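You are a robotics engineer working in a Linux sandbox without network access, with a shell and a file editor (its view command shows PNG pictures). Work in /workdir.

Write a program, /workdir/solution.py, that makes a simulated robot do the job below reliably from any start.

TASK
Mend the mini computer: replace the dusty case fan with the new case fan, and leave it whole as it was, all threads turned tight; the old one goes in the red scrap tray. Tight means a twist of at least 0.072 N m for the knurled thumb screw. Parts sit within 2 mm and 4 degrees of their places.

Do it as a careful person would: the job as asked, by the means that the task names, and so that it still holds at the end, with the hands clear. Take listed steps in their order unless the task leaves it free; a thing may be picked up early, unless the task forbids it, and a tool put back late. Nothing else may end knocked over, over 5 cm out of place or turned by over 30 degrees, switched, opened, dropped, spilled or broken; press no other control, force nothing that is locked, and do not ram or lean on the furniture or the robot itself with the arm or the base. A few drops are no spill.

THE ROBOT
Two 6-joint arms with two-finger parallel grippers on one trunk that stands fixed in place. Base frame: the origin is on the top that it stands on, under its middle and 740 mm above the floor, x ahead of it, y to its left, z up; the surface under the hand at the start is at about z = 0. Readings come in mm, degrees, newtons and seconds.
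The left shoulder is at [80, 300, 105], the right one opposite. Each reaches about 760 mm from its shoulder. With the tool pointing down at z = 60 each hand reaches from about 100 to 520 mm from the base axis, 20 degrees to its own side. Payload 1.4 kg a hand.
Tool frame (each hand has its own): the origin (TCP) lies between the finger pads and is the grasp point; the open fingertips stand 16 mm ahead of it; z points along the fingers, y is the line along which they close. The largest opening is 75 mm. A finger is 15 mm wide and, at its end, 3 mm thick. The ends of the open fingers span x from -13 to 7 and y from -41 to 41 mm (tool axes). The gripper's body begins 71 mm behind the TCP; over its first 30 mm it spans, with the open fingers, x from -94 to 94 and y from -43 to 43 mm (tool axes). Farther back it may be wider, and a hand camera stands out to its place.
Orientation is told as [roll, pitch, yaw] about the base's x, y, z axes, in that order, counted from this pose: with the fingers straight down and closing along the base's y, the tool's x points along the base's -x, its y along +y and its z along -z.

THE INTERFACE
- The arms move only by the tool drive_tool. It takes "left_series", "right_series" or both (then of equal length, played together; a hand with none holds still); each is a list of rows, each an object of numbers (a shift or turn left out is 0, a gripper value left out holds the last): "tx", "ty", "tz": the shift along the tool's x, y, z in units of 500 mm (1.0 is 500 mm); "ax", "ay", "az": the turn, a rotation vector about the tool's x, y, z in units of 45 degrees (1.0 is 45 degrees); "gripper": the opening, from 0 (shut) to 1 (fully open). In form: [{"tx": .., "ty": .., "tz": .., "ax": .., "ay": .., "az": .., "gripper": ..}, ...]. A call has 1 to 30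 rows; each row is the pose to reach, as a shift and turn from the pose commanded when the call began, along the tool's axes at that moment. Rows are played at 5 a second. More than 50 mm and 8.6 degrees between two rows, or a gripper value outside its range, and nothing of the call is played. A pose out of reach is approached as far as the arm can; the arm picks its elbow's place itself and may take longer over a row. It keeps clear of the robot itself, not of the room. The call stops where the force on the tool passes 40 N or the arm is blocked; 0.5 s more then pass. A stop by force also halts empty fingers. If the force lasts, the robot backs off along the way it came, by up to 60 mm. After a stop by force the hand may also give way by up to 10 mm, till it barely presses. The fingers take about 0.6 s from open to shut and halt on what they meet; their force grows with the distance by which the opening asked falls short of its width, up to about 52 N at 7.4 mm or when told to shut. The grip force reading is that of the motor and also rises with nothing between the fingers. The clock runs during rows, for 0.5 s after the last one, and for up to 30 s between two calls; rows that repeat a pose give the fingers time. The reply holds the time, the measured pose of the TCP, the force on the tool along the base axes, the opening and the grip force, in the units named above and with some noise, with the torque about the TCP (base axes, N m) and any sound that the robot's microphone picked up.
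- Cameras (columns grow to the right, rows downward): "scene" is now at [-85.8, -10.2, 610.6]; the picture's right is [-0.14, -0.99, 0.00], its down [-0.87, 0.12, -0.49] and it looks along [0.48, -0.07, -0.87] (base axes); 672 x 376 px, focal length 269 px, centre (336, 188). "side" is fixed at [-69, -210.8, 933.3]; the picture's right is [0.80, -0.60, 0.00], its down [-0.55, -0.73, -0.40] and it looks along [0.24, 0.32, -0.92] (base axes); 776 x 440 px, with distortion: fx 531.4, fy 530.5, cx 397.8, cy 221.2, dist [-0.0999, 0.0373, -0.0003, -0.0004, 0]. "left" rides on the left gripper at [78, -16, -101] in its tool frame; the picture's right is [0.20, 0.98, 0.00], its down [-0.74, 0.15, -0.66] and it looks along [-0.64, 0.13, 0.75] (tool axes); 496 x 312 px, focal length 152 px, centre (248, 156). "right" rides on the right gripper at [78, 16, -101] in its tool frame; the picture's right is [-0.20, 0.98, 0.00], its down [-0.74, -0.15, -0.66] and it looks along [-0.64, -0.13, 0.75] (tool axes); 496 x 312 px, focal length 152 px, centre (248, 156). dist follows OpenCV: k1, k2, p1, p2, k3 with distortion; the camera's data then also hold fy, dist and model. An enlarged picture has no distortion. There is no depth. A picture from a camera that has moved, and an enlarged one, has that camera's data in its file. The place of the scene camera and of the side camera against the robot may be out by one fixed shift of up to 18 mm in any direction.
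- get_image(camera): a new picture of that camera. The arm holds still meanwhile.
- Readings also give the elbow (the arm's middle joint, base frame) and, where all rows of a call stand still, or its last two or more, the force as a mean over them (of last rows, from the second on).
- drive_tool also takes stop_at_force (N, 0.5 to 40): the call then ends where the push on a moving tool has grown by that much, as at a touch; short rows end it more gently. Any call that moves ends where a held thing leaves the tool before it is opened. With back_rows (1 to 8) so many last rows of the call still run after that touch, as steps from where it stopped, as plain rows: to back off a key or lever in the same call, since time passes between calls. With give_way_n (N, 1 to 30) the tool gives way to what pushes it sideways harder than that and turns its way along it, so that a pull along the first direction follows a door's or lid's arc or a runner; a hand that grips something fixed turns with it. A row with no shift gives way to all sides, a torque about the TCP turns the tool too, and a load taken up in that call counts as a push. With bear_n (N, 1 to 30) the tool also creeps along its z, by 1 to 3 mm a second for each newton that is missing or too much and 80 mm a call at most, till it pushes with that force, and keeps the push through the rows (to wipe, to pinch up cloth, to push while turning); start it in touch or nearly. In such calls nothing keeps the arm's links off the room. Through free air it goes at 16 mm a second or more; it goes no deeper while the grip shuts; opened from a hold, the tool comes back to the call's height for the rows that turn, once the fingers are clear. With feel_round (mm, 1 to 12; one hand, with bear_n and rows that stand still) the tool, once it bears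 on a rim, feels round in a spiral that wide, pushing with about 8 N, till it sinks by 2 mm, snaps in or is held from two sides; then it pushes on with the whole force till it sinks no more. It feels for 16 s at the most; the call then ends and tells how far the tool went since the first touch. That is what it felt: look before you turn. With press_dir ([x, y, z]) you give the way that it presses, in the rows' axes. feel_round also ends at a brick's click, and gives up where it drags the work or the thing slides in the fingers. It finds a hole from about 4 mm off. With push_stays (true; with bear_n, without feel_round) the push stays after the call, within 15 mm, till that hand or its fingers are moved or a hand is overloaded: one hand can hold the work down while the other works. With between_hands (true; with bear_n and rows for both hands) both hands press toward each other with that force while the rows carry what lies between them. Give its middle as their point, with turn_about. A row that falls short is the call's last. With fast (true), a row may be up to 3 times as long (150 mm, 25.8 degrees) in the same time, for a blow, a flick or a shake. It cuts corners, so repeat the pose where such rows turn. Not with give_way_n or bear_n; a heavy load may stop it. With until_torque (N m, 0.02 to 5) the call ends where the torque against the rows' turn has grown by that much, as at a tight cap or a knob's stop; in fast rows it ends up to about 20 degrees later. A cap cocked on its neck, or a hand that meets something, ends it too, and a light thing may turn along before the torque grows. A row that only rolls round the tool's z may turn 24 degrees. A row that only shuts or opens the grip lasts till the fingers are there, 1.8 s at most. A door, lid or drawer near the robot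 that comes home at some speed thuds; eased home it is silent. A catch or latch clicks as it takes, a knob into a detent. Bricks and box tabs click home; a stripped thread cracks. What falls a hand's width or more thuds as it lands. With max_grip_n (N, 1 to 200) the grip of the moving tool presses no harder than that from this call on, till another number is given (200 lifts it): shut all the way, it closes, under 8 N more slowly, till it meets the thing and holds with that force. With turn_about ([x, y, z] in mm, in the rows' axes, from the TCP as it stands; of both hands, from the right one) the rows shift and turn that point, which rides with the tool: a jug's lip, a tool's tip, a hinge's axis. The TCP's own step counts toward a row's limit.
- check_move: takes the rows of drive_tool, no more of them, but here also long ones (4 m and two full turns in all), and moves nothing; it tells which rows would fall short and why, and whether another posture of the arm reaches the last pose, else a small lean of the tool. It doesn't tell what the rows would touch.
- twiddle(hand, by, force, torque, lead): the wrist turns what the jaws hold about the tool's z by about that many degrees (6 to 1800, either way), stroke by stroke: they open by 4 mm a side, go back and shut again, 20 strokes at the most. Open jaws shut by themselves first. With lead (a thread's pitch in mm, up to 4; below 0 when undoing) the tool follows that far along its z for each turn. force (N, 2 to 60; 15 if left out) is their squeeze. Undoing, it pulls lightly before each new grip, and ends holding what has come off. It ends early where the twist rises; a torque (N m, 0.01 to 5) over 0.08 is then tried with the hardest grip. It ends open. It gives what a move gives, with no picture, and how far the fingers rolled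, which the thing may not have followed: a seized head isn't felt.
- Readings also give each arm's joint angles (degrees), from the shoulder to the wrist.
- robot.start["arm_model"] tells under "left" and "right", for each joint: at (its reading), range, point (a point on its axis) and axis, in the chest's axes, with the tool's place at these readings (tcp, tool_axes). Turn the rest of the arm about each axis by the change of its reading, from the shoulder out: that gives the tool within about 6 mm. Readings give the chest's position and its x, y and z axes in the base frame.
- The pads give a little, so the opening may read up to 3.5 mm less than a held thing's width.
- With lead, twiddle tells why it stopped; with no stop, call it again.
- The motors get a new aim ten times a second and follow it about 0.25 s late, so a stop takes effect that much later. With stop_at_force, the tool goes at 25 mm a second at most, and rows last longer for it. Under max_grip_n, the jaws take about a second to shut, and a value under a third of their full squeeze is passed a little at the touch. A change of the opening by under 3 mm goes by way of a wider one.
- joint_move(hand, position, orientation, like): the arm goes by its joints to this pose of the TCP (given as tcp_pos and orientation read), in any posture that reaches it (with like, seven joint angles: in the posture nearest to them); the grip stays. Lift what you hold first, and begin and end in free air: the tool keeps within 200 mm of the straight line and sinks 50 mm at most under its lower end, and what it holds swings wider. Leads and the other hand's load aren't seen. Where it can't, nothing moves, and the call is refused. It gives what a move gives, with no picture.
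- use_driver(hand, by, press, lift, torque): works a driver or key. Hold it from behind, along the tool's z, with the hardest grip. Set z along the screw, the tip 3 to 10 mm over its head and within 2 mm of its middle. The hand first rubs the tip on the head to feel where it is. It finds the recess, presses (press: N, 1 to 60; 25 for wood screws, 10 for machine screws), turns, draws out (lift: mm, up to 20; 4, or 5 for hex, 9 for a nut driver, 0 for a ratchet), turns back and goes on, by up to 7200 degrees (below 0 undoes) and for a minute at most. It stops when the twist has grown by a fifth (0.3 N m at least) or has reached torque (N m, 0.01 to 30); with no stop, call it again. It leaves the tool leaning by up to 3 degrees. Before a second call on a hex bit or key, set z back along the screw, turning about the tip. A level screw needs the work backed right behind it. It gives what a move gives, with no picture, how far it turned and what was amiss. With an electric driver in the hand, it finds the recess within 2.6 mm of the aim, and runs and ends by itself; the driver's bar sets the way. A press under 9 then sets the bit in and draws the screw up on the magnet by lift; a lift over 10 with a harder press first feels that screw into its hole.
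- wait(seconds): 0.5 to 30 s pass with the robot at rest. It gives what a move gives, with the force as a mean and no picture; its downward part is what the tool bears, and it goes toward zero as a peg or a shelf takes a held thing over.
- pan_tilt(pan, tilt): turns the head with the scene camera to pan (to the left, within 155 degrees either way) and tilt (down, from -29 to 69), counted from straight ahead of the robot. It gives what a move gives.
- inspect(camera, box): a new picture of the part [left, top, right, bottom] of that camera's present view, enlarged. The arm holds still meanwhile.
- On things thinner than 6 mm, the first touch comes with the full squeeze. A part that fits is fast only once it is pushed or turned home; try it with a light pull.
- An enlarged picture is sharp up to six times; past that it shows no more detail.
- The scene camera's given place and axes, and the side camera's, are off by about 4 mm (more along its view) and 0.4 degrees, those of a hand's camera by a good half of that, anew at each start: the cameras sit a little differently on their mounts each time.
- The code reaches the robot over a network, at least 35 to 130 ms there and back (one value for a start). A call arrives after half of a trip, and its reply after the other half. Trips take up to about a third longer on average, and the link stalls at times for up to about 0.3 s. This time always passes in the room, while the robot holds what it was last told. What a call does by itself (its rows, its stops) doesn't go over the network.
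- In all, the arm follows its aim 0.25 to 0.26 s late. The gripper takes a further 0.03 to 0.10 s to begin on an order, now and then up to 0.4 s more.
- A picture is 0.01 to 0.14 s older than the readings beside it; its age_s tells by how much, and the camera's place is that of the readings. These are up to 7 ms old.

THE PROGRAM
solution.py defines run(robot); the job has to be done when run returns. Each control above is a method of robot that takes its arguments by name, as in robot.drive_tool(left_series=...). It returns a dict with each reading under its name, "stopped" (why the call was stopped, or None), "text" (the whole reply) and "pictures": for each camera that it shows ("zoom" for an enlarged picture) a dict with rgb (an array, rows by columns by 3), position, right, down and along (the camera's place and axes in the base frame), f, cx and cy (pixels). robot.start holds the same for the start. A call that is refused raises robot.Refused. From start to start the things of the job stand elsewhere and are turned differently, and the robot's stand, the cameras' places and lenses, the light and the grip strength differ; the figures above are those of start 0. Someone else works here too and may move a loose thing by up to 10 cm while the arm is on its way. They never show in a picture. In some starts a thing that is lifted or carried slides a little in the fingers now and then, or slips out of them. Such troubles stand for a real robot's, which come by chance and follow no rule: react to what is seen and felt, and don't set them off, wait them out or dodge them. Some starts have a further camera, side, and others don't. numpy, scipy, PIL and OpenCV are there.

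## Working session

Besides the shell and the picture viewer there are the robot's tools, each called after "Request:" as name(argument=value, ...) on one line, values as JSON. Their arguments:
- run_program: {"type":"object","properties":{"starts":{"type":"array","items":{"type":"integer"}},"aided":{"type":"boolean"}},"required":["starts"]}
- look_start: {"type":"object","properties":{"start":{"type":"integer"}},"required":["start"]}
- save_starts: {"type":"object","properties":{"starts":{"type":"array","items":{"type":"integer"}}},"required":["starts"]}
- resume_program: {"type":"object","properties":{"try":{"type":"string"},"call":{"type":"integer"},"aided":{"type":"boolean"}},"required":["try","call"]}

Start 0 reads:
clock: 0.0
left_tcp_pos: [308.8, 296.9, 135.3]
left_orientation: [-0.4, -0.5, 0.4]
left_force: [-0.5, -0.5, -0.4]
left_wrist_torque: [-0.02, 0.01, 0.01]
left_opening: 75.1
left_grip_force: 0.0
left_joint angles: [0.3, 4.0, 0.0, 98.0, 77.5, 89.6, 0.7]
left_elbow: [99.1, 299.8, 368.0]
right_tcp_pos: [399.4, -296.7, 130.7]
right_orientation: [0.4, -0.4, -0.3]
right_force: [-0.1, 0.3, -0.7]
right_wrist_torque: [-0.03, -0.02, 0.0]
right_opening: 75.1
right_grip_force: 0.1
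right_joint angles: [0.3, 24.9, 0.0, 72.8, 82.0, 89.6, 0.6]
right_elbow: [191.0, -299.0, 345.0]
chest position: [0.1, 0.0, 104.8]
chest axes: [[1.0, 0.0, 0.0], [0.0, 1.0, 0.0], [0.0, 0.0, 1.0]]
head pan, tilt: [-7.8, 61.0]
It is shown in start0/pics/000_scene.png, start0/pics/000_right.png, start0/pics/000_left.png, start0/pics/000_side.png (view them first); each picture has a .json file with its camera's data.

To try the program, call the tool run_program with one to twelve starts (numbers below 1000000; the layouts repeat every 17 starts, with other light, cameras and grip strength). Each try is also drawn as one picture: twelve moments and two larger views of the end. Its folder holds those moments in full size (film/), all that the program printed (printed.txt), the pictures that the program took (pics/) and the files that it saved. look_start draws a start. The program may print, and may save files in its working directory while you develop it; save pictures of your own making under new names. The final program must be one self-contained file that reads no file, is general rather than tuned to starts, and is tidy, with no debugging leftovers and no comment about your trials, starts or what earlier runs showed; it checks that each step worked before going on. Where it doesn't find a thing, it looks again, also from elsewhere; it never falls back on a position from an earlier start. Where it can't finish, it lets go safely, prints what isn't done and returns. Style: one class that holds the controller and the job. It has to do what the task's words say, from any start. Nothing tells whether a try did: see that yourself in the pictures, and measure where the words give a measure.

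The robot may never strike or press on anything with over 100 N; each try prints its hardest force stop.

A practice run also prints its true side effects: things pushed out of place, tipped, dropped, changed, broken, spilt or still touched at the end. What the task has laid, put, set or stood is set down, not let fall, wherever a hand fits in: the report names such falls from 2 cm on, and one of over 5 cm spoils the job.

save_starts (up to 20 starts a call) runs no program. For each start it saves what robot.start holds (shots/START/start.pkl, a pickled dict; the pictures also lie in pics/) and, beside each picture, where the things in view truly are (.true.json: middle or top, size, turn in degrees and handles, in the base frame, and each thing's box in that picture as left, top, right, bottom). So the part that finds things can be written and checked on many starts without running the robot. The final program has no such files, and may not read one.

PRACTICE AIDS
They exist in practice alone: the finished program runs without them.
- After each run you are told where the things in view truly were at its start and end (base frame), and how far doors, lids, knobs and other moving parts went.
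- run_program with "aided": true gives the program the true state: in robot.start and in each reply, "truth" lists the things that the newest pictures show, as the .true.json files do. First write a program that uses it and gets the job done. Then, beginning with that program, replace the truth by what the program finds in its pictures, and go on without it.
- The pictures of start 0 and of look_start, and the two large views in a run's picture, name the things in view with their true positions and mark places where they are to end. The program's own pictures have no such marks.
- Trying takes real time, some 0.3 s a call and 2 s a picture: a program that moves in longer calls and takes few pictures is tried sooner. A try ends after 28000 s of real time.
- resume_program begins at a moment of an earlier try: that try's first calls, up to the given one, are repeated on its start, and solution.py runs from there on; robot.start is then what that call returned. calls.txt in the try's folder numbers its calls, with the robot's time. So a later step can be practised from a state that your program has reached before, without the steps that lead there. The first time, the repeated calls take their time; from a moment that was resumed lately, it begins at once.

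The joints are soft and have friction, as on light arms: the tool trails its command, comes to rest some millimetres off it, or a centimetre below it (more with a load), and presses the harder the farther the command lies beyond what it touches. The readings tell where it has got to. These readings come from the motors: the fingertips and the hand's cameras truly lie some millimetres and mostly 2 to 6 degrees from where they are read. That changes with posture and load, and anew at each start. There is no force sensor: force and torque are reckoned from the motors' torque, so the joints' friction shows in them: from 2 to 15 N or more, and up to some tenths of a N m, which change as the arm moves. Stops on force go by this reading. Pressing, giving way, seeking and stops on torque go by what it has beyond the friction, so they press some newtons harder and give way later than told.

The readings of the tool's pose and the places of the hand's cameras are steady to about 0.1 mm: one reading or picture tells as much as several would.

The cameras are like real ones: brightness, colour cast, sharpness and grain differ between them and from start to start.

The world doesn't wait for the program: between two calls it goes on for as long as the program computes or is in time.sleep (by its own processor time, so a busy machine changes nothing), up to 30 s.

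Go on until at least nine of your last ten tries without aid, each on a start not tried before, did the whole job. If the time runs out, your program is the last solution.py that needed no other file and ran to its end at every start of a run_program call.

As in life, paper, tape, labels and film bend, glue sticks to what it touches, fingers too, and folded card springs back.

```bash
cd /workdir; ls -laR . | head -50; cat start0/pics/*.json; nproc; free -g
```

```text
.:
total 16
drwxr-xr-x  4 agent agent 4096 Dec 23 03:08 .
drwxr-xr-x 22 root  root  4096 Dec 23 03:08 ..
drwxr-xr-x  2 agent agent 4096 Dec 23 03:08 pics
drwxr-xr-x  3 agent agent 4096 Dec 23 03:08 start0

./pics:
total 8
drwxr-xr-x 2 agent agent 4096 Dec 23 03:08 .
drwxr-xr-x 4 agent agent 4096 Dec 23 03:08 ..

./start0:
total 12
drwxr-xr-x 3 agent agent 4096 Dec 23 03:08 .
drwxr-xr-x 4 agent agent 4096 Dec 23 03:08 ..
drwxr-xr-x 2 agent agent 4096 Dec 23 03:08 pics

./start0/pics:
total 1312
drwxr-xr-x 2 agent agent   4096 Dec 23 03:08 .
drwxr-xr-x 3 agent agent   4096 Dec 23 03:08 ..
-rw-r--r-- 1 agent agent    194 Jan  1  1970 000_left.json
-rw-r--r-- 1 agent agent 222497 Jan  1  1970 000_left.png
-rw-r--r-- 1 agent agent    196 Jan  1  1970 000_right.json
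-rw-r--r-- 1 agent agent 189416 Jan  1  1970 000_right.png
-rw-r--r-- 1 agent agent    196 Jan  1  1970 000_scene.json
-rw-r--r-- 1 agent agent 444908 Jan  1  1970 000_scene.png
-rw-r--r-- 1 agent agent    271 Jan  1  1970 000_side.json
-rw-r--r-- 1 agent agent 454267 Jan  1  1970 000_side.png
{"position": [229.8, 280.6, 236.9], "right": [-0.2084, 0.978, -0.0089], "down": [0.731, 0.1618, 0.6628], "along": [0.6496, 0.1317, -0.7488], "f": 151.8, "cx": 248.0, "cy": 156.0, "age_s": 0.032}{"position": [320.2, -280.9, 229.6], "right": [0.2092, 0.9779, 0.0102], "down": [0.7316, -0.1634, 0.6618], "along": [0.6488, -0.131, -0.7496], "f": 151.8, "cx": 248.0, "cy": 156.0, "age_s": 0.045}{"position": [-85.8, -10.2, 610.6], "right": [-0.1353, -0.9908, 0.0], "down": [-0.8663, 0.1183, -0.4853], "along": [0.4808, -0.0656, -0.8744], "f": 269.0, "cx": 336.0, "cy": 188.0, "age_s": 0.032}{"position": [-69.0, -210.8, 933.3], "right": [0.797, -0.604, 0.0], "down": [-0.5536, -0.7305, -0.4], "along": [0.2416, 0.3188, -0.9165], "f": 531.4, "cx": 397.8, "cy": 221.2, "fy": 530.5, "dist": [-0.0999, 0.0373, -0.0003, -0.0004, 0], "model": "radial", "age_s": 0.057}2
               total        used        free      shared  buff/cache   available
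Mem:               3           0           3           0           0           3
Swap:              0           0           0
```

View /workdir/start0/pics/000_scene.png

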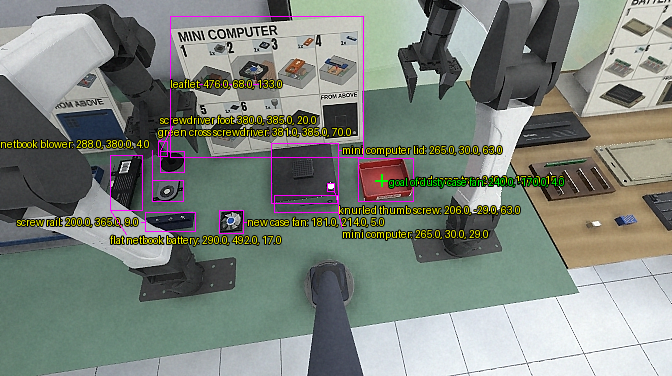

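View /workdir/start0/pics/000_right.png

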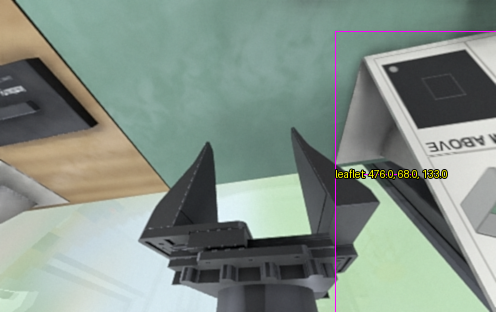

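View /workdir/start0/pics/000_left.png

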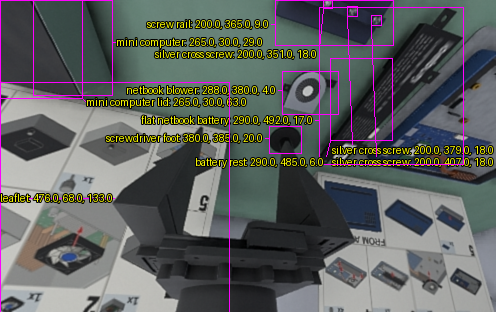

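View /workdir/start0/pics/000_side.png

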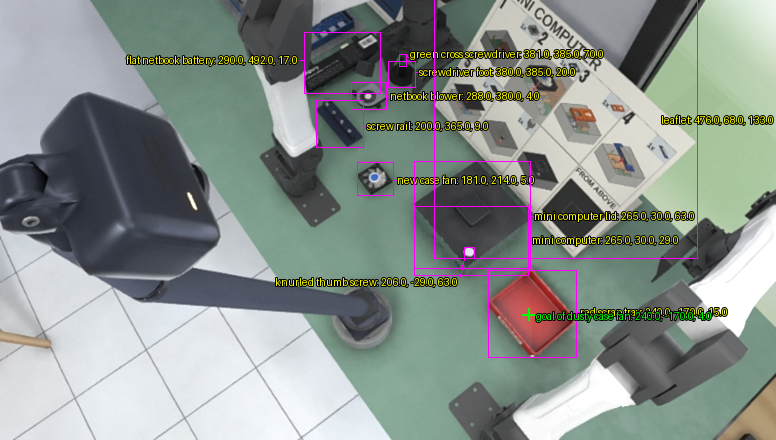

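Request:
save_starts(starts=[0,1,2,3,4,5,6,7,8,9,10,11,12,13,14,15,16])

```text
shots/0: start.pkl, pics/000_scene.true.json, pics/000_right.true.json, pics/000_left.true.json, pics/000_side.true.json
shots/1: start.pkl, pics/000_scene.true.json, pics/000_right.true.json, pics/000_left.true.json, pics/000_side.true.json
shots/2: start.pkl, pics/000_scene.true.json, pics/000_right.true.json, pics/000_left.true.json, pics/000_side.true.json
shots/3: start.pkl, pics/000_scene.true.json, pics/000_right.true.json, pics/000_left.true.json, pics/000_side.true.json
shots/4: start.pkl, pics/000_scene.true.json, pics/000_right.true.json, pics/000_left.true.json, pics/000_side.true.json
shots/5: start.pkl, pics/000_scene.true.json, pics/000_right.true.json, pics/000_left.true.json, pics/000_side.true.json
shots/6: start.pkl, pics/000_scene.true.json, pics/000_right.true.json, pics/000_left.true.json, pics/000_side.true.json
shots/7: start.pkl, pics/000_scene.true.json, pics/000_right.true.json, pics/000_left.true.json, pics/000_side.true.json
shots/8: start.pkl, pics/000_scene.true.json, pics/000_right.true.json, pics/000_left.true.json, pics/000_side.true.json
shots/9: start.pkl, pics/000_scene.true.json, pics/000_right.true.json, pics/000_left.true.json, pics/000_side.true.json
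shots/10: start.pkl, pics/000_scene.true.json, pics/000_right.true.json, pics/000_left.true.json, pics/000_side.true.json
shots/11: start.pkl, pics/000_scene.true.json, pics/000_right.true.json, pics/000_left.true.json, pics/000_side.true.json
shots/12: start.pkl, pics/000_scene.true.json, pics/000_right.true.json, pics/000_left.true.json, pics/000_side.true.json
shots/13: start.pkl, pics/000_scene.true.json, pics/000_right.true.json, pics/000_left.true.json, pics/000_side.true.json
shots/14: start.pkl, pics/000_scene.true.json, pics/000_right.true.json, pics/000_left.true.json, pics/000_side.true.json
shots/15: start.pkl, pics/000_scene.true.json, pics/000_right.true.json, pics/000_left.true.json, pics/000_side.true.json
shots/16: start.pkl, pics/000_scene.true.json, pics/000_right.true.json, pics/000_left.true.json, pics/000_side.true.json
```

```bash
cd /workdir; ls shots/0 shots/0/pics; cat shots/0/pics/000_scene.true.json; python3 -c "
import pickle
d=pickle.load(open('shots/0/start.pkl','rb'))
for k,v in d.items():
    if k!='pictures': print(k,':',v)
for k,v in d['pictures'].items(): print(k,{a:(b if a!='rgb' else b.shape) for a,b in v.items()})
"; python3 -c "import cv2,scipy,numpy,sys;print(cv2.__version__,scipy.__version__,numpy.__version__,sys.version)"; pip list 2>/dev/null
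```

```text
shots/0:
pics
start.pkl

shots/0/pics:
000_left.json
000_left.png
000_left.true.json
000_right.json
000_right.png
000_right.true.json
000_scene.json
000_scene.png
000_scene.true.json
000_side.json
000_side.png
000_side.true.json
{"time_s": 0.0, "things": [{"name": "new case fan", "centre": [181.0, 214.0, 5.0], "size": [50.0, 50.0, 10.0], "yaw": 88.0, "tilt": 0, "foot_top_z": [0.0, 10.0], "box": [219, 210, 243, 233]}, {"name": "mini computer lid", "centre": [265.0, 30.0, 63.0], "size": [150.0, 150.0, 21.0], "yaw": -90.0, "tilt": 0, "foot_top_z": [52.0, 73.0], "box": [271, 143, 338, 203]}, {"name": "knurled thumb screw", "centre": [206.0, -29.0, 63.0], "size": [17.0, 17.0, 26.0], "yaw": -90.0, "tilt": 0, "foot_top_z": [50.0, 76.0], "box": [327, 183, 334, 191]}, {"name": "scrap", "top": [240.0, -170.0, 4.0], "size": [114.0, 94.0], "yaw": -90.0}, {"name": "green cross screwdriver", "centre": [381.0, 385.0, 70.0], "size": [21.0, 21.0, 128.0], "yaw": -90.0, "tilt": 1, "foot_top_z": [6.0, 134.0], "box": [158, 141, 167, 156]}, {"name": "netbook blower", "centre": [288.0, 380.0, 4.0], "size": [72.0, 56.0, 8.0], "yaw": -90.0, "tilt": 0, "foot_top_z": [0.0, 8.0], "box": [152, 180, 183, 201]}, {"name": "silver cross screw", "centre": [200.0, 351.0, 18.0], "size": [7.0, 7.0, 12.0], "yaw": -90.0, "tilt": 0, "foot_top_z": [12.0, 24.0]}, {"name": "screwdriver foot", "centre": [380.0, 385.0, 20.0], "size": [60.0, 60.0, 39.0], "yaw": -90.0, "tilt": 0, "foot_top_z": [0.0, 39.0], "box": [160, 151, 184, 172]}, {"name": "silver cross screw", "centre": [200.0, 379.0, 18.0], "size": [7.0, 7.0, 12.0], "yaw": -90.0, "tilt": 0, "foot_top_z": [12.0, 24.0]}, {"name": "screw rail", "centre": [200.0, 365.0, 9.0], "size": [116.0, 40.0, 18.0], "yaw": -90.0, "tilt": 0, "foot_top_z": [0.0, 18.0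], "box": [145, 212, 195, 231]}, {"name": "silver cross screw", "centre": [200.0, 407.0, 18.0], "size": [7.0, 7.0, 12.0], "yaw": -90.0, "tilt": 0, "foot_top_z": [12.0, 24.0]}, {"name": "flat netbook battery", "centre": [290.0, 492.0, 17.0], "size": [228.0, 66.0, 10.0], "yaw": 0.0, "tilt": 0, "foot_top_z": [12.0, 22.0], "box": [110, 155, 142, 210]}, {"name": "battery rest", "centre": [290.0, 485.0, 6.0], "size": [132.0, 40.0, 12.0], "yaw": 0.0, "tilt": 0, "foot_top_z": [0.0, 12.0]}, {"name": "red scrap tray", "centre": [240.0, -170.0, 15.0], "size": [120.0, 100.0, 30.0], "yaw": -90.0, "tilt": 0, "foot_top_z": [0.0, 30.0], "box": [358, 158, 413, 201]}, {"name": "leaflet", "centre": [476.0, 68.0, 133.0], "size": [420.0, 193.0, 265.0], "yaw": -91.0, "tilt": 0, "foot_top_z": [0.0, 265.0], "box": [170, 16, 363, 157]}, {"name": "mini computer", "centre": [265.0, 30.0, 29.0], "size": [150.0, 150.0, 58.0], "yaw": -90.0, "tilt": 0, "foot_top_z": [0.0, 58.0], "box": [274, 195, 338, 212]}]}stopped : None
text : clock: 0.0
left_tcp_pos: [308.8, 296.9, 135.3]
left_orientation: [-0.4, -0.5, 0.4]
left_force: [-0.5, -0.5, -0.4]
left_wrist_torque: [-0.02, 0.01, 0.01]
left_opening: 75.1
left_grip_force: 0.0
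left_joint angles: [0.3, 4.0, 0.0, 98.0, 77.5, 89.6, 0.7]
left_elbow: [99.1, 299.8, 368.0]
right_tcp_pos: [399.4, -296.7, 130.7]
right_orientation: [0.4, -0.4, -0.3]
right_force: [-0.1, 0.3, -0.7]
right_wrist_torque: [-0.03, -0.02, 0.0]
right_opening: 75.1
right_grip_force: 0.1
right_joint angles: [0.3, 24.9, 0.0, 72.8, 82.0, 89.6, 0.6]
right_elbow: [191.0, -299.0, 345.0]
chest position: [0.1, 0.0, 104.8]
chest axes: [[1.0, 0.0, 0.0], [0.0, 1.0, 0.0], [0.0, 0.0, 1.0]]
head pan, tilt: [-7.8, 61.0]
clock : 0.0
left_tcp_pos : [308.8, 296.9, 135.3]
left_orientation : [-0.4, -0.5, 0.4]
left_force : [-0.5, -0.5, -0.4]
left_wrist_torque : [-0.02, 0.01, 0.01]
left_opening : 75.1
left_grip_force : 0.0
left_joint angles : [0.3, 4.0, 0.0, 98.0, 77.5, 89.6, 0.7]
left_elbow : [99.1, 299.8, 368.0]
right_tcp_pos : [399.4, -296.7, 130.7]
right_orientation : [0.4, -0.4, -0.3]
right_force : [-0.1, 0.3, -0.7]
right_wrist_torque : [-0.03, -0.02, 0.0]
right_opening : 75.1
right_grip_force : 0.1
right_joint angles : [0.3, 24.9, 0.0, 72.8, 82.0, 89.6, 0.6]
right_elbow : [191.0, -299.0, 345.0]
chest position : [0.1, 0.0, 104.8]
chest axes : [[1.0, 0.0, 0.0], [0.0, 1.0, 0.0], [0.0, 0.0, 1.0]]
head pan, tilt : [-7.8, 61.0]
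arm_model : {'left': {'at': [0.34, 4.04, 0.0, 97.98, 77.51, 89.57, 0.71], 'range': [[-148.0, 173.0], [-88.0, 118.0], [0.0, 0.0], [2.0, 175.0], [-88.0, 88.0], [2.0, 178.0], [-118.0, 118.0]], 'point': [[60.0, 300.0, -40.9], [80.0, 299.9, 0.0], [80.0, 299.9, 0.0], [98.6, 299.7, 263.4], [350.7, 298.3, 271.1], [390.8, 298.0, 197.4], [351.6, 298.0, 161.8]], 'axis': [[0.0, 0.0, -1.0], [0.0059, 1.0, 0.0], [0.0, 0.0, 0.0], [0.0059, 1.0, 0.0], [0.0059, 1.0, 0.0], [1.0, -0.0059, 0.0084], [-0.0083, 0.0075, 0.9999]], 'slides': [False, False, False, False, False, False, False], 'tcp': [308.7, 296.7, 30.4], 'tool_axes': [[-0.9999, -0.0065, -0.0083], [-0.0065, 1.0, -0.0076], [0.0083, -0.0075, -0.9999]]}, 'right': {'at': [0.27, 24.86, 0.0, 72.79, 81.95, 89.59, 0.61], 'range': [[-148.0, 173.0], [-88.0, 118.0], [0.0, 0.0], [2.0, 175.0], [-88.0, 88.0], [2.0, 178.0], [-118.0, 118.0]], 'point': [[60.0, -300.0, -40.9], [80.0, -299.9, 0.0], [80.0, -299.9, 0.0], [191.0, -299.4, 239.6], [441.8, -298.2, 266.4], [481.8, -298.0, 192.7], [442.5, -298.0, 157.1]], 'axis': [[0.0, 0.0, 1.0], [-0.0047, 1.0, 0.0], [0.0, 0.0, 0.0], [-0.0047, 1.0, 0.0], [-0.0047, 1.0, 0.0], [-1.0, -0.0047, -0.0069], [0.0068, 0.0072, -1.0]], 'slides': [False, False, False, False, False, False, False], 'tcp': [399.4, -296.7, 25.8], 'tool_axes': [[-1.0, 0.0059, -0.0068], [0.0059, 1.0, 0.0073], [0.0068, 0.0072, -1.0]]}}
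scene {'position': array([-85.8, -10.2, 610.6]), 'right': array([-0.1353, -0.9908,  0.    ]), 'down': array([-0.8663,  0.1183, -0.4853]), 'along': array([ 0.4808, -0.0656, -0.8744]), 'f': 269.0, 'cx': 336.0, 'cy': 188.0, 'age_s': 0.032, 'rgb': (376, 672, 3)}
right {'position': array([ 320.2, -280.9,  229.6]), 'right': array([0.2092, 0.9779, 0.0102]), 'down': array([ 0.7316, -0.1634,  0.6618]), 'along': array([ 0.6488, -0.131 , -0.7496]), 'f': 151.8, 'cx': 248.0, 'cy': 156.0, 'age_s': 0.045, 'rgb': (312, 496, 3)}
left {'position': array([229.8, 280.6, 236.9]), 'right': array([-0.2084,  0.978 , -0.0089]), 'down': array([0.731 , 0.1618, 0.6628]), 'along': array([ 0.6496,  0.1317, -0.7488]), 'f': 151.8, 'cx': 248.0, 'cy': 156.0, 'age_s': 0.032, 'rgb': (312, 496, 3)}
side {'position': array([ -69. , -210.8,  933.3]), 'right': array([ 0.797, -0.604,  0.   ]), 'down': array([-0.5536, -0.7305, -0.4   ]), 'along': array([ 0.2416,  0.3188, -0.9165]), 'f': 531.4, 'cx': 397.8, 'cy': 221.2, 'fy': 530.5, 'dist': array([-0.0999,  0.0373, -0.0003, -0.0004,  0.    ]), 'model': 'radial', 'age_s': 0.057, 'rgb': (440, 776, 3)}
4.12.0 1.16.1 2.3.5 3.13.15 (main, Aug  5 2026, 12:25:43) [GCC 15.3.0]
```

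```bash
cd /workdir; cat > summ.py <<'E'
import json,glob,pickle,sys
import numpy as np, cv2
ims=[]
for s in range(17):
    th={}
    for f in glob.glob(f'shots/{s}/pics/*.true.json'):
        for t in json.load(open(f))['things']: th[t['name']]=t
    d=pickle.load(open(f'shots/{s}/start.pkl','rb'))
    print('==',s,d['left_tcp_pos'],d['right_tcp_pos'],d['chest position'],d['head pan, tilt'],d['pictures']['scene']['position'],d['pictures']['scene']['f'],d['pictures']['left']['f'])
    for n,t in th.items():
        if any(k in n for k in ['fan','mini','thumb','tray','leaflet']): print('   ',n,t.get('centre'),t.get('size'),t.get('yaw'))
    print('    others:',[(n,t.get('centre',t.get('top'))) for n,t in th.items() if not any(k in n for k in ['fan','mini','thumb','tray','leaflet'])])
    ims.append(d['pictures']['scene']['rgb'])
ims.append(ims[0]*0)
for k in range(3):
    g=np.vstack([np.hstack(ims[k*6+i*2:k*6+i*2+2]) for i in range(3)])
    cv2.imwrite(f'pics/sc{k}.png',g[...,::-1])
E
python3 summ.py
```

```text
== 0 [308.8, 296.9, 135.3] [399.4, -296.7, 130.7] [0.1, 0.0, 104.8] [-7.8, 61.0] [-85.8 -10.2 610.6] 269.0 151.8
    new case fan [181.0, 214.0, 5.0] [50.0, 50.0, 10.0] 88.0
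    mini computer lid [265.0, 30.0, 63.0] [150.0, 150.0, 21.0] -90.0
    knurled thumb screw [206.0, -29.0, 63.0] [17.0, 17.0, 26.0] -90.0
    red scrap tray [240.0, -170.0, 15.0] [120.0, 100.0, 30.0] -90.0
    leaflet [476.0, 68.0, 133.0] [420.0, 193.0, 265.0] -91.0
    mini computer [265.0, 30.0, 29.0] [150.0, 150.0, 58.0] -90.0
    others: [('scrap', [240.0, -170.0, 4.0]), ('green cross screwdriver', [381.0, 385.0, 70.0]), ('netbook blower', [288.0, 380.0, 4.0]), ('silver cross screw', [200.0, 407.0, 18.0]), ('screwdriver foot', [380.0, 385.0, 20.0]), ('screw rail', [200.0, 365.0, 9.0]), ('flat netbook battery', [290.0, 492.0, 17.0]), ('battery rest', [290.0, 485.0, 6.0])]
== 1 [399.9, 296.6, 129.1] [399.5, -296.7, 130.5] [-0.2, 0.1, 104.9] [-21.1, 58.7] [-87.1 -28.1 613.6] 276.1 151.8
    new case fan [159.0, 159.0, 5.0] [50.0, 50.0, 10.0] -38.0
    mini computer lid [265.0, 30.0, 63.0] [150.0, 150.0, 21.0] -90.0
    knurled thumb screw [206.0, -29.0, 63.0] [17.0, 17.0, 26.0] -90.0
    leaflet [480.0, 88.0, 133.0] [420.0, 193.0, 265.0] -95.0
    red scrap tray [240.0, -170.0, 15.0] [120.0, 100.0, 30.0] -90.0
    mini computer [265.0, 30.0, 29.0] [150.0, 150.0, 58.0] -90.0
    others: [('scrap', [240.0, -170.0, 4.0]), ('green cross screwdriver', [381.0, 385.0, 70.0]), ('screwdriver foot', [380.0, 385.0, 20.0]), ('netbook blower', [288.0, 380.0, 4.0]), ('screw rail', [200.0, 365.0, 9.0]), ('flat netbook battery', [290.0, 492.0, 17.0]), ('battery rest', [290.0, 485.0, 6.0]), ('black pack lid', [345.0, -660.0, 14.0]), ('nickel contact plate', [167.0, -590.0, 15.0]), ('green guard board', [222.0, -650.0, 15.0])]
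== 2 [399.3, 296.5, 141.7] [399.6, -296.7, 130.9] [-0.0, 0.2, 105.0] [4.3, 59.6] [-83.4   5.7 612.4] 276.2 151.8
    new case fan [231.0, 199.0, 5.0] [50.0, 50.0, 10.0] -116.0
    mini computer lid [265.0, 30.0, 63.0] [150.0, 150.0, 21.0] -90.0
    knurled thumb screw [206.0, -29.0, 63.0] [17.0, 17.0, 26.0] -90.0
    leaflet [477.0, 61.0, 133.0] [420.0, 193.0, 265.0] -93.0
    red scrap tray [238.0, -120.0, 15.0] [120.0, 100.0, 30.0] -1.0
    mini computer [265.0, 30.0, 29.0] [150.0, 150.0, 58.0] -90.0
    others: [('scrap', [238.0, -120.0, 4.0]), ('green cross screwdriver', [381.0, 385.0, 70.0]), ('screwdriver foot', [380.0, 385.0, 20.0]), ('netbook blower', [288.0, 380.0, 4.0]), ('screw rail', [200.0, 365.0, 9.0]), ('flat netbook battery', [290.0, 492.0, 17.0]), ('battery rest', [290.0, 485.0, 6.0]), ('black pack lid', [345.0, -660.0, 14.0]), ('nickel contact plate', [167.0, -590.0, 15.0]), ('green guard board', [222.0, -650.0, 15.0])]
== 3 [399.6, 296.2, 130.5] [399.2, -297.1, 130.7] [0.1, -0.1, 105.0] [0.8, 57.7] [-80.5   1.2 615.1] 261.1 151.8
    new case fan [208.0, 189.0, 5.0] [50.0, 50.0, 10.0] 86.0
    mini computer lid [265.0, 30.0, 63.0] [150.0, 150.0, 21.0] -90.0
    knurled thumb screw [206.0, -29.0, 63.0] [17.0, 17.0, 26.0] -90.0
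    red scrap tray [240.0, -170.0, 15.0] [120.0, 100.0, 30.0] -90.0
    leaflet [485.0, 26.0, 133.0] [420.0, 193.0, 265.0] -94.0
    mini computer [265.0, 30.0, 29.0] [150.0, 150.0, 58.0] -90.0
    others: [('scrap', [240.0, -170.0, 4.0]), ('green cross screwdriver', [381.0, 385.0, 70.0]), ('screwdriver foot', [380.0, 385.0, 20.0]), ('netbook blower', [288.0, 380.0, 4.0]), ('screw rail', [200.0, 365.0, 9.0]), ('flat netbook battery', [290.0, 492.0, 17.0]), ('battery rest', [290.0, 485.0, 6.0]), ('black pack lid', [345.0, -660.0, 14.0]), ('nickel contact plate', [167.0, -590.0, 15.0]), ('green guard board', [222.0, -650.0, 15.0])]
== 4 [399.5, 296.2, 130.9] [308.5, -297.0, 130.2] [-0.2, -0.1, 105.1] [-8.9, 64.2] [-90.9 -10.9 606.5] 240.2 151.8
    new case fan [72.0, 106.0, 5.0] [50.0, 50.0, 10.0] -40.0
    mini computer lid [265.0, 30.0, 63.0] [150.0, 150.0, 21.0] -90.0
    knurled thumb screw [206.0, -29.0, 63.0] [17.0, 17.0, 26.0] -90.0
    red scrap tray [240.0, -170.0, 15.0] [120.0, 100.0, 30.0] -90.0
    leaflet [465.0, -29.0, 133.0] [420.0, 193.0, 265.0] -91.0
    mini computer [265.0, 30.0, 29.0] [150.0, 150.0, 58.0] -90.0
    others: [('scrap', [240.0, -170.0, 4.0]), ('green cross screwdriver', [381.0, 385.0, 70.0]), ('screwdriver foot', [380.0, 385.0, 20.0]), ('netbook blower', [288.0, 380.0, 4.0]), ('screw rail', [200.0, 365.0, 9.0]), ('flat netbook battery', [290.0, 492.0, 17.0]), ('battery rest', [290.0, 485.0, 6.0]), ('nickel contact plate', [167.0, -630.0, 15.0]), ('green guard board', [222.0, -650.0, 15.0])]
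== 5 [399.3, 296.4, 136.9] [308.4, -296.9, 130.2] [-0.2, -0.2, 105.1] [-12.2, 61.9] [-88.1 -15.5 609.4] 301.4 151.8
    new case fan [129.0, 14.0, 5.0] [50.0, 50.0, 10.0] 44.0
    mini computer lid [265.0, -70.0, 63.0] [150.0, 150.0, 21.0] -90.0
    knurled thumb screw [206.0, -129.0, 63.0] [17.0, 17.0, 26.0] -90.0
    red scrap tray [240.0, -270.0, 15.0] [120.0, 100.0, 30.0] -90.0
    leaflet [539.0, 600.0, 133.0] [420.0, 193.0, 265.0] -90.0
    mini computer [265.0, -70.0, 29.0] [150.0, 150.0, 58.0] -90.0
    others: [('scrap', [240.0, -270.0, 4.0]), ('green cross screwdriver', [381.0, 285.0, 70.0]), ('screwdriver foot', [380.0, 285.0, 20.0]), ('netbook blower', [288.0, 280.0, 4.0]), ('flat netbook battery', [290.0, 392.0, 17.0]), ('screw rail', [200.0, 265.0, 9.0]), ('blue netbook', [285.0, 600.0, 13.0]), ('nickel contact plate', [167.0, -690.0, 15.0])]
== 6 [308.4, 296.9, 128.3] [308.0, -297.3, 130.0] [0.1, 0.1, 105.0] [-24.7, 64.6] [-96.9 -29.  606. ] 277.6 151.8
    new case fan [233.0, 140.0, 5.0] [50.0, 50.0, 10.0] -137.0
    mini computer lid [265.0, -20.0, 63.0] [150.0, 150.0, 21.0] -90.0
    knurled thumb screw [206.0, -79.0, 63.0] [17.0, 17.0, 26.0] -90.0
    red scrap tray [240.0, -220.0, 15.0] [120.0, 100.0, 30.0] -90.0
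    leaflet [464.0, -39.0, 133.0] [420.0, 193.0, 265.0] -89.0
    mini computer [265.0, -20.0, 29.0] [150.0, 150.0, 58.0] -90.0
    others: [('scrap', [240.0, -220.0, 4.0]), ('green cross screwdriver', [381.0, 335.0, 70.0]), ('netbook blower', [288.0, 330.0, 4.0]), ('screwdriver foot', [380.0, 335.0, 20.0]), ('silver cross screw', [200.0, 357.0, 18.0]), ('screw rail', [200.0, 315.0, 9.0]), ('flat netbook battery', [290.0, 442.0, 17.0]), ('blue netbook', [285.0, 650.0, 13.0]), ('nickel contact plate', [167.0, -640.0, 15.0])]
== 7 [399.4, 296.5, 110.0] [389.8, -218.8, 130.7] [0.1, -0.0, 105.1] [-2.8, 59.9] [-83.6  -3.8 612. ] 253.3 151.8
    new case fan [24.0, 137.0, 5.0] [50.0, 50.0, 10.0] 52.0
    mini computer lid [265.0, 130.0, 63.0] [150.0, 150.0, 21.0] -90.0
    knurled thumb screw [206.0, 71.0, 63.0] [17.0, 17.0, 26.0] -90.0
    leaflet [471.0, -31.0, 133.0] [420.0, 193.0, 265.0] -85.0
    mini computer [265.0, 130.0, 29.0] [150.0, 150.0, 58.0] -90.0
    red scrap tray [240.0, -70.0, 15.0] [120.0, 100.0, 30.0] -90.0
    others: [('scrap', [240.0, -70.0, 4.0]), ('green cross screwdriver', [381.0, 485.0, 70.0]), ('screwdriver foot', [380.0, 485.0, 20.0]), ('netbook blower', [288.0, 480.0, 4.0]), ('screw rail', [200.0, 465.0, 9.0]), ('flat netbook battery', [290.0, 592.0, 17.0]), ('battery rest', [290.0, 585.0, 6.0]), ('black pack lid', [345.0, -560.0, 14.0]), ('nickel contact plate', [167.0, -490.0, 15.0]), ('green guard board', [222.0, -550.0, 15.0])]
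== 8 [308.4, 296.3, 129.9] [399.4, -296.4, 130.8] [0.3, 0.1, 105.1] [-8.0, 64.2] [-90.7  -9.7 606.4] 265.7 151.8
    new case fan [111.0, 14.0, 5.0] [50.0, 50.0, 10.0] 134.0
    mini computer lid [265.0, 80.0, 63.0] [150.0, 150.0, 21.0] -90.0
    knurled thumb screw [206.0, 21.0, 63.0] [17.0, 17.0, 26.0] -90.0
    mini computer [265.0, 80.0, 29.0] [150.0, 150.0, 58.0] -90.0
    red scrap tray [240.0, -120.0, 15.0] [120.0, 100.0, 30.0] -90.0
    others: [('scrap', [240.0, -120.0, 4.0]), ('green cross screwdriver', [381.0, 435.0, 70.0]), ('silver cross screw', [200.0, 457.0, 18.0]), ('netbook blower', [288.0, 430.0, 4.0]), ('screwdriver foot', [380.0, 435.0, 20.0]), ('screw rail', [200.0, 415.0, 9.0]), ('flat netbook battery', [290.0, 542.0, 17.0]), ('battery rest', [290.0, 535.0, 6.0])]
== 9 [399.5, 296.3, 125.3] [399.0, -296.4, 130.8] [-0.2, -0.0, 104.8] [12.7, 51.7] [-74.8  19.2 623.8] 292.8 151.8
    new case fan [204.0, 158.0, 5.0] [50.0, 50.0, 10.0] -32.0
    mini computer lid [265.0, 30.0, 63.0] [150.0, 150.0, 21.0] -90.0
    knurled thumb screw [206.0, -29.0, 63.0] [17.0, 17.0, 26.0] -90.0
    red scrap tray [240.0, -170.0, 15.0] [120.0, 100.0, 30.0] -90.0
    leaflet [466.0, -4.0, 133.0] [420.0, 193.0, 265.0] -86.0
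    mini computer [265.0, 30.0, 29.0] [150.0, 150.0, 58.0] -90.0
    others: [('scrap', [240.0, -170.0, 4.0]), ('green cross screwdriver', [381.0, 385.0, 70.0]), ('screwdriver foot', [380.0, 385.0, 20.0]), ('netbook blower', [288.0, 380.0, 4.0]), ('screw rail', [200.0, 365.0, 9.0]), ('flat netbook battery', [290.0, 492.0, 17.0]), ('battery rest', [290.0, 485.0, 6.0]), ('black pack lid', [345.0, -660.0, 14.0]), ('nickel contact plate', [167.0, -590.0, 15.0]), ('green guard board', [222.0, -650.0, 15.0])]
== 10 [399.3, 296.4, 130.4] [399.5, -297.0, 130.7] [-0.2, 0.1, 105.0] [-3.9, 53.1] [-74.6  -5.7 621.6] 237.0 151.8
    new case fan [224.0, 220.0, 5.0] [50.0, 50.0, 10.0] -164.0
    mini computer lid [265.0, 30.0, 63.0] [150.0, 150.0, 21.0] -90.0
    knurled thumb screw [206.0, -29.0, 63.0] [17.0, 17.0, 26.0] -90.0
    red scrap tray [240.0, -170.0, 15.0] [120.0, 100.0, 30.0] -90.0
    leaflet [475.0, 15.0, 133.0] [420.0, 193.0, 265.0] -93.0
    mini computer [265.0, 30.0, 29.0] [150.0, 150.0, 58.0] -90.0
    others: [('scrap', [240.0, -170.0, 4.0]), ('green cross screwdriver', [381.0, 385.0, 70.0]), ('screwdriver foot', [380.0, 385.0, 20.0]), ('netbook blower', [288.0, 380.0, 4.0]), ('screw rail', [200.0, 365.0, 9.0]), ('flat netbook battery', [290.0, 492.0, 17.0]), ('battery rest', [290.0, 485.0, 6.0]), ('black pack lid', [345.0, -660.0, 14.0]), ('nickel contact plate', [167.0, -590.0, 15.0]), ('green guard board', [222.0, -650.0, 15.0])]
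== 11 [399.1, 296.1, 145.5] [400.0, -296.7, 130.4] [0.1, -0.0, 105.1] [-2.1, 61.9] [-86.5  -2.8 609.4] 303.2 151.8
    new case fan [137.0, 56.0, 5.0] [50.0, 50.0, 10.0] 31.0
    mini computer lid [265.0, 30.0, 63.0] [150.0, 150.0, 21.0] -90.0
    knurled thumb screw [206.0, -29.0, 63.0] [17.0, 17.0, 26.0] -90.0
    red scrap tray [240.0, -170.0, 15.0] [120.0, 100.0, 30.0] -90.0
    leaflet [487.0, 67.0, 133.0] [420.0, 193.0, 265.0] -90.0
    mini computer [265.0, 30.0, 29.0] [150.0, 150.0, 58.0] -90.0
    others: [('scrap', [240.0, -170.0, 4.0]), ('green cross screwdriver', [381.0, 385.0, 70.0]), ('screwdriver foot', [380.0, 385.0, 20.0]), ('netbook blower', [288.0, 380.0, 4.0]), ('screw rail', [200.0, 365.0, 9.0]), ('flat netbook battery', [290.0, 492.0, 17.0]), ('black pack lid', [345.0, -660.0, 14.0]), ('nickel contact plate', [167.0, -630.0, 15.0]), ('green guard board', [222.0, -650.0, 15.0])]
== 12 [399.1, 296.5, 125.2] [399.9, -297.0, 130.9] [0.1, 0.1, 105.0] [-10.3, 63.7] [-90.3 -12.7 607.2] 256.6 151.8
    new case fan [215.0, 208.0, 5.0] [50.0, 50.0, 10.0] 128.0
    mini computer lid [265.0, 30.0, 63.0] [150.0, 150.0, 21.0] -90.0
    knurled thumb screw [206.0, -29.0, 63.0] [17.0, 17.0, 26.0] -90.0
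    red scrap tray [240.0, -170.0, 15.0] [120.0, 100.0, 30.0] -90.0
    leaflet [488.0, -17.0, 133.0] [420.0, 193.0, 265.0] -90.0
    mini computer [265.0, 30.0, 29.0] [150.0, 150.0, 58.0] -90.0
    others: [('scrap', [240.0, -170.0, 4.0]), ('green cross screwdriver', [381.0, 385.0, 70.0]), ('screwdriver foot', [380.0, 385.0, 20.0]), ('netbook blower', [288.0, 380.0, 4.0]), ('screw rail', [200.0, 365.0, 9.0]), ('flat netbook battery', [290.0, 492.0, 17.0]), ('battery rest', [290.0, 485.0, 6.0]), ('black pack lid', [345.0, -660.0, 14.0]), ('nickel contact plate', [167.0, -590.0, 15.0]), ('green guard board', [222.0, -650.0, 15.0])]
== 13 [399.5, 296.9, 129.4] [308.4, -296.8, 130.4] [0.0, 0.0, 104.9] [-32.1, 68.8] [-106.8  -33.4  601.3] 273.7 151.8
    new case fan [108.0, 90.0, 5.0] [50.0, 50.0, 10.0] -23.0
    mini computer lid [265.0, -70.0, 63.0] [150.0, 150.0, 21.0] -90.0
    knurled thumb screw [206.0, -129.0, 63.0] [17.0, 17.0, 26.0] -90.0
    red scrap tray [240.0, -270.0, 15.0] [120.0, 100.0, 30.0] -90.0
    mini computer [265.0, -70.0, 29.0] [150.0, 150.0, 58.0] -90.0
    leaflet [539.0, 600.0, 133.0] [420.0, 193.0, 265.0] -90.0
    others: [('scrap', [240.0, -270.0, 4.0]), ('green cross screwdriver', [381.0, 285.0, 70.0]), ('screwdriver foot', [380.0, 285.0, 20.0]), ('netbook blower', [288.0, 280.0, 4.0]), ('flat netbook battery', [290.0, 392.0, 17.0]), ('screw rail', [200.0, 265.0, 9.0]), ('blue netbook', [285.0, 600.0, 13.0]), ('nickel contact plate', [167.0, -690.0, 15.0])]
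== 14 [400.0, 297.1, 116.4] [308.1, -296.7, 130.2] [0.1, -0.1, 105.1] [-22.8, 68.8] [-102.   -24.4  601.2] 240.5 151.8
    new case fan [143.0, 201.0, 5.0] [50.0, 50.0, 10.0] 112.0
    mini computer lid [215.0, -20.0, 63.0] [150.0, 150.0, 21.0] -90.0
    knurled thumb screw [156.0, -79.0, 63.0] [17.0, 17.0, 26.0] -90.0
    red scrap tray [190.0, -220.0, 15.0] [120.0, 100.0, 30.0] -90.0
    leaflet [489.0, 650.0, 133.0] [420.0, 193.0, 265.0] -90.0
    mini computer [215.0, -20.0, 29.0] [150.0, 150.0, 58.0] -90.0
    others: [('scrap', [190.0, -220.0, 4.0]), ('green cross screwdriver', [331.0, 335.0, 70.0]), ('screwdriver foot', [330.0, 335.0, 20.0]), ('netbook blower', [238.0, 330.0, 4.0]), ('flat netbook battery', [240.0, 442.0, 17.0]), ('screw rail', [150.0, 315.0, 9.0]), ('blue netbook', [235.0, 650.0, 13.0]), ('nickel contact plate', [117.0, -640.0, 15.0]), ('black pack lid', [295.0, -710.0, 14.0])]
== 15 [399.3, 296.8, 138.0] [308.3, -297.0, 130.6] [-0.1, 0.1, 104.9] [-10.6, 63.5] [-90.1 -13.  607.4] 269.9 151.8
    new case fan [166.0, 122.0, 5.0] [50.0, 50.0, 10.0] -142.0
    mini computer lid [215.0, -20.0, 63.0] [150.0, 150.0, 21.0] -90.0
    knurled thumb screw [156.0, -79.0, 63.0] [17.0, 17.0, 26.0] -90.0
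    red scrap tray [165.0, -176.0, 15.0] [120.0, 100.0, 30.0] 91.0
    leaflet [489.0, 650.0, 133.0] [420.0, 193.0, 265.0] -90.0
    mini computer [215.0, -20.0, 29.0] [150.0, 150.0, 58.0] -90.0
    others: [('scrap', [165.0, -176.0, 4.0]), ('green cross screwdriver', [331.0, 335.0, 70.0]), ('screwdriver foot', [330.0, 335.0, 20.0]), ('netbook blower', [238.0, 330.0, 4.0]), ('flat netbook battery', [240.0, 442.0, 17.0]), ('screw rail', [150.0, 315.0, 9.0]), ('blue netbook', [235.0, 650.0, 13.0]), ('nickel contact plate', [117.0, -640.0, 15.0]), ('black pack lid', [295.0, -710.0, 14.0])]
== 16 [399.5, 296.6, 133.0] [398.8, -297.4, 131.0] [-0.0, 0.1, 105.2] [3.8, 59.7] [-83.5   5.  612.3] 294.1 151.8
    new case fan [271.0, 202.0, 5.0] [50.0, 50.0, 10.0] -161.0
    mini computer lid [265.0, 30.0, 63.0] [150.0, 150.0, 21.0] -90.0
    knurled thumb screw [206.0, -29.0, 63.0] [17.0, 17.0, 26.0] -90.0
    red scrap tray [240.0, -170.0, 15.0] [120.0, 100.0, 30.0] -90.0
    leaflet [486.0, -15.0, 133.0] [420.0, 193.0, 265.0] -93.0
    mini computer [265.0, 30.0, 29.0] [150.0, 150.0, 58.0] -90.0
    others: [('scrap', [240.0, -170.0, 4.0]), ('green cross screwdriver', [381.0, 385.0, 70.0]), ('screwdriver foot', [380.0, 385.0, 20.0]), ('netbook blower', [288.0, 380.0, 4.0]), ('screw rail', [200.0, 365.0, 9.0]), ('flat netbook battery', [290.0, 492.0, 17.0]), ('black pack lid', [345.0, -660.0, 14.0]), ('nickel contact plate', [167.0, -630.0, 15.0]), ('green guard board', [222.0, -650.0, 15.0])]
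```

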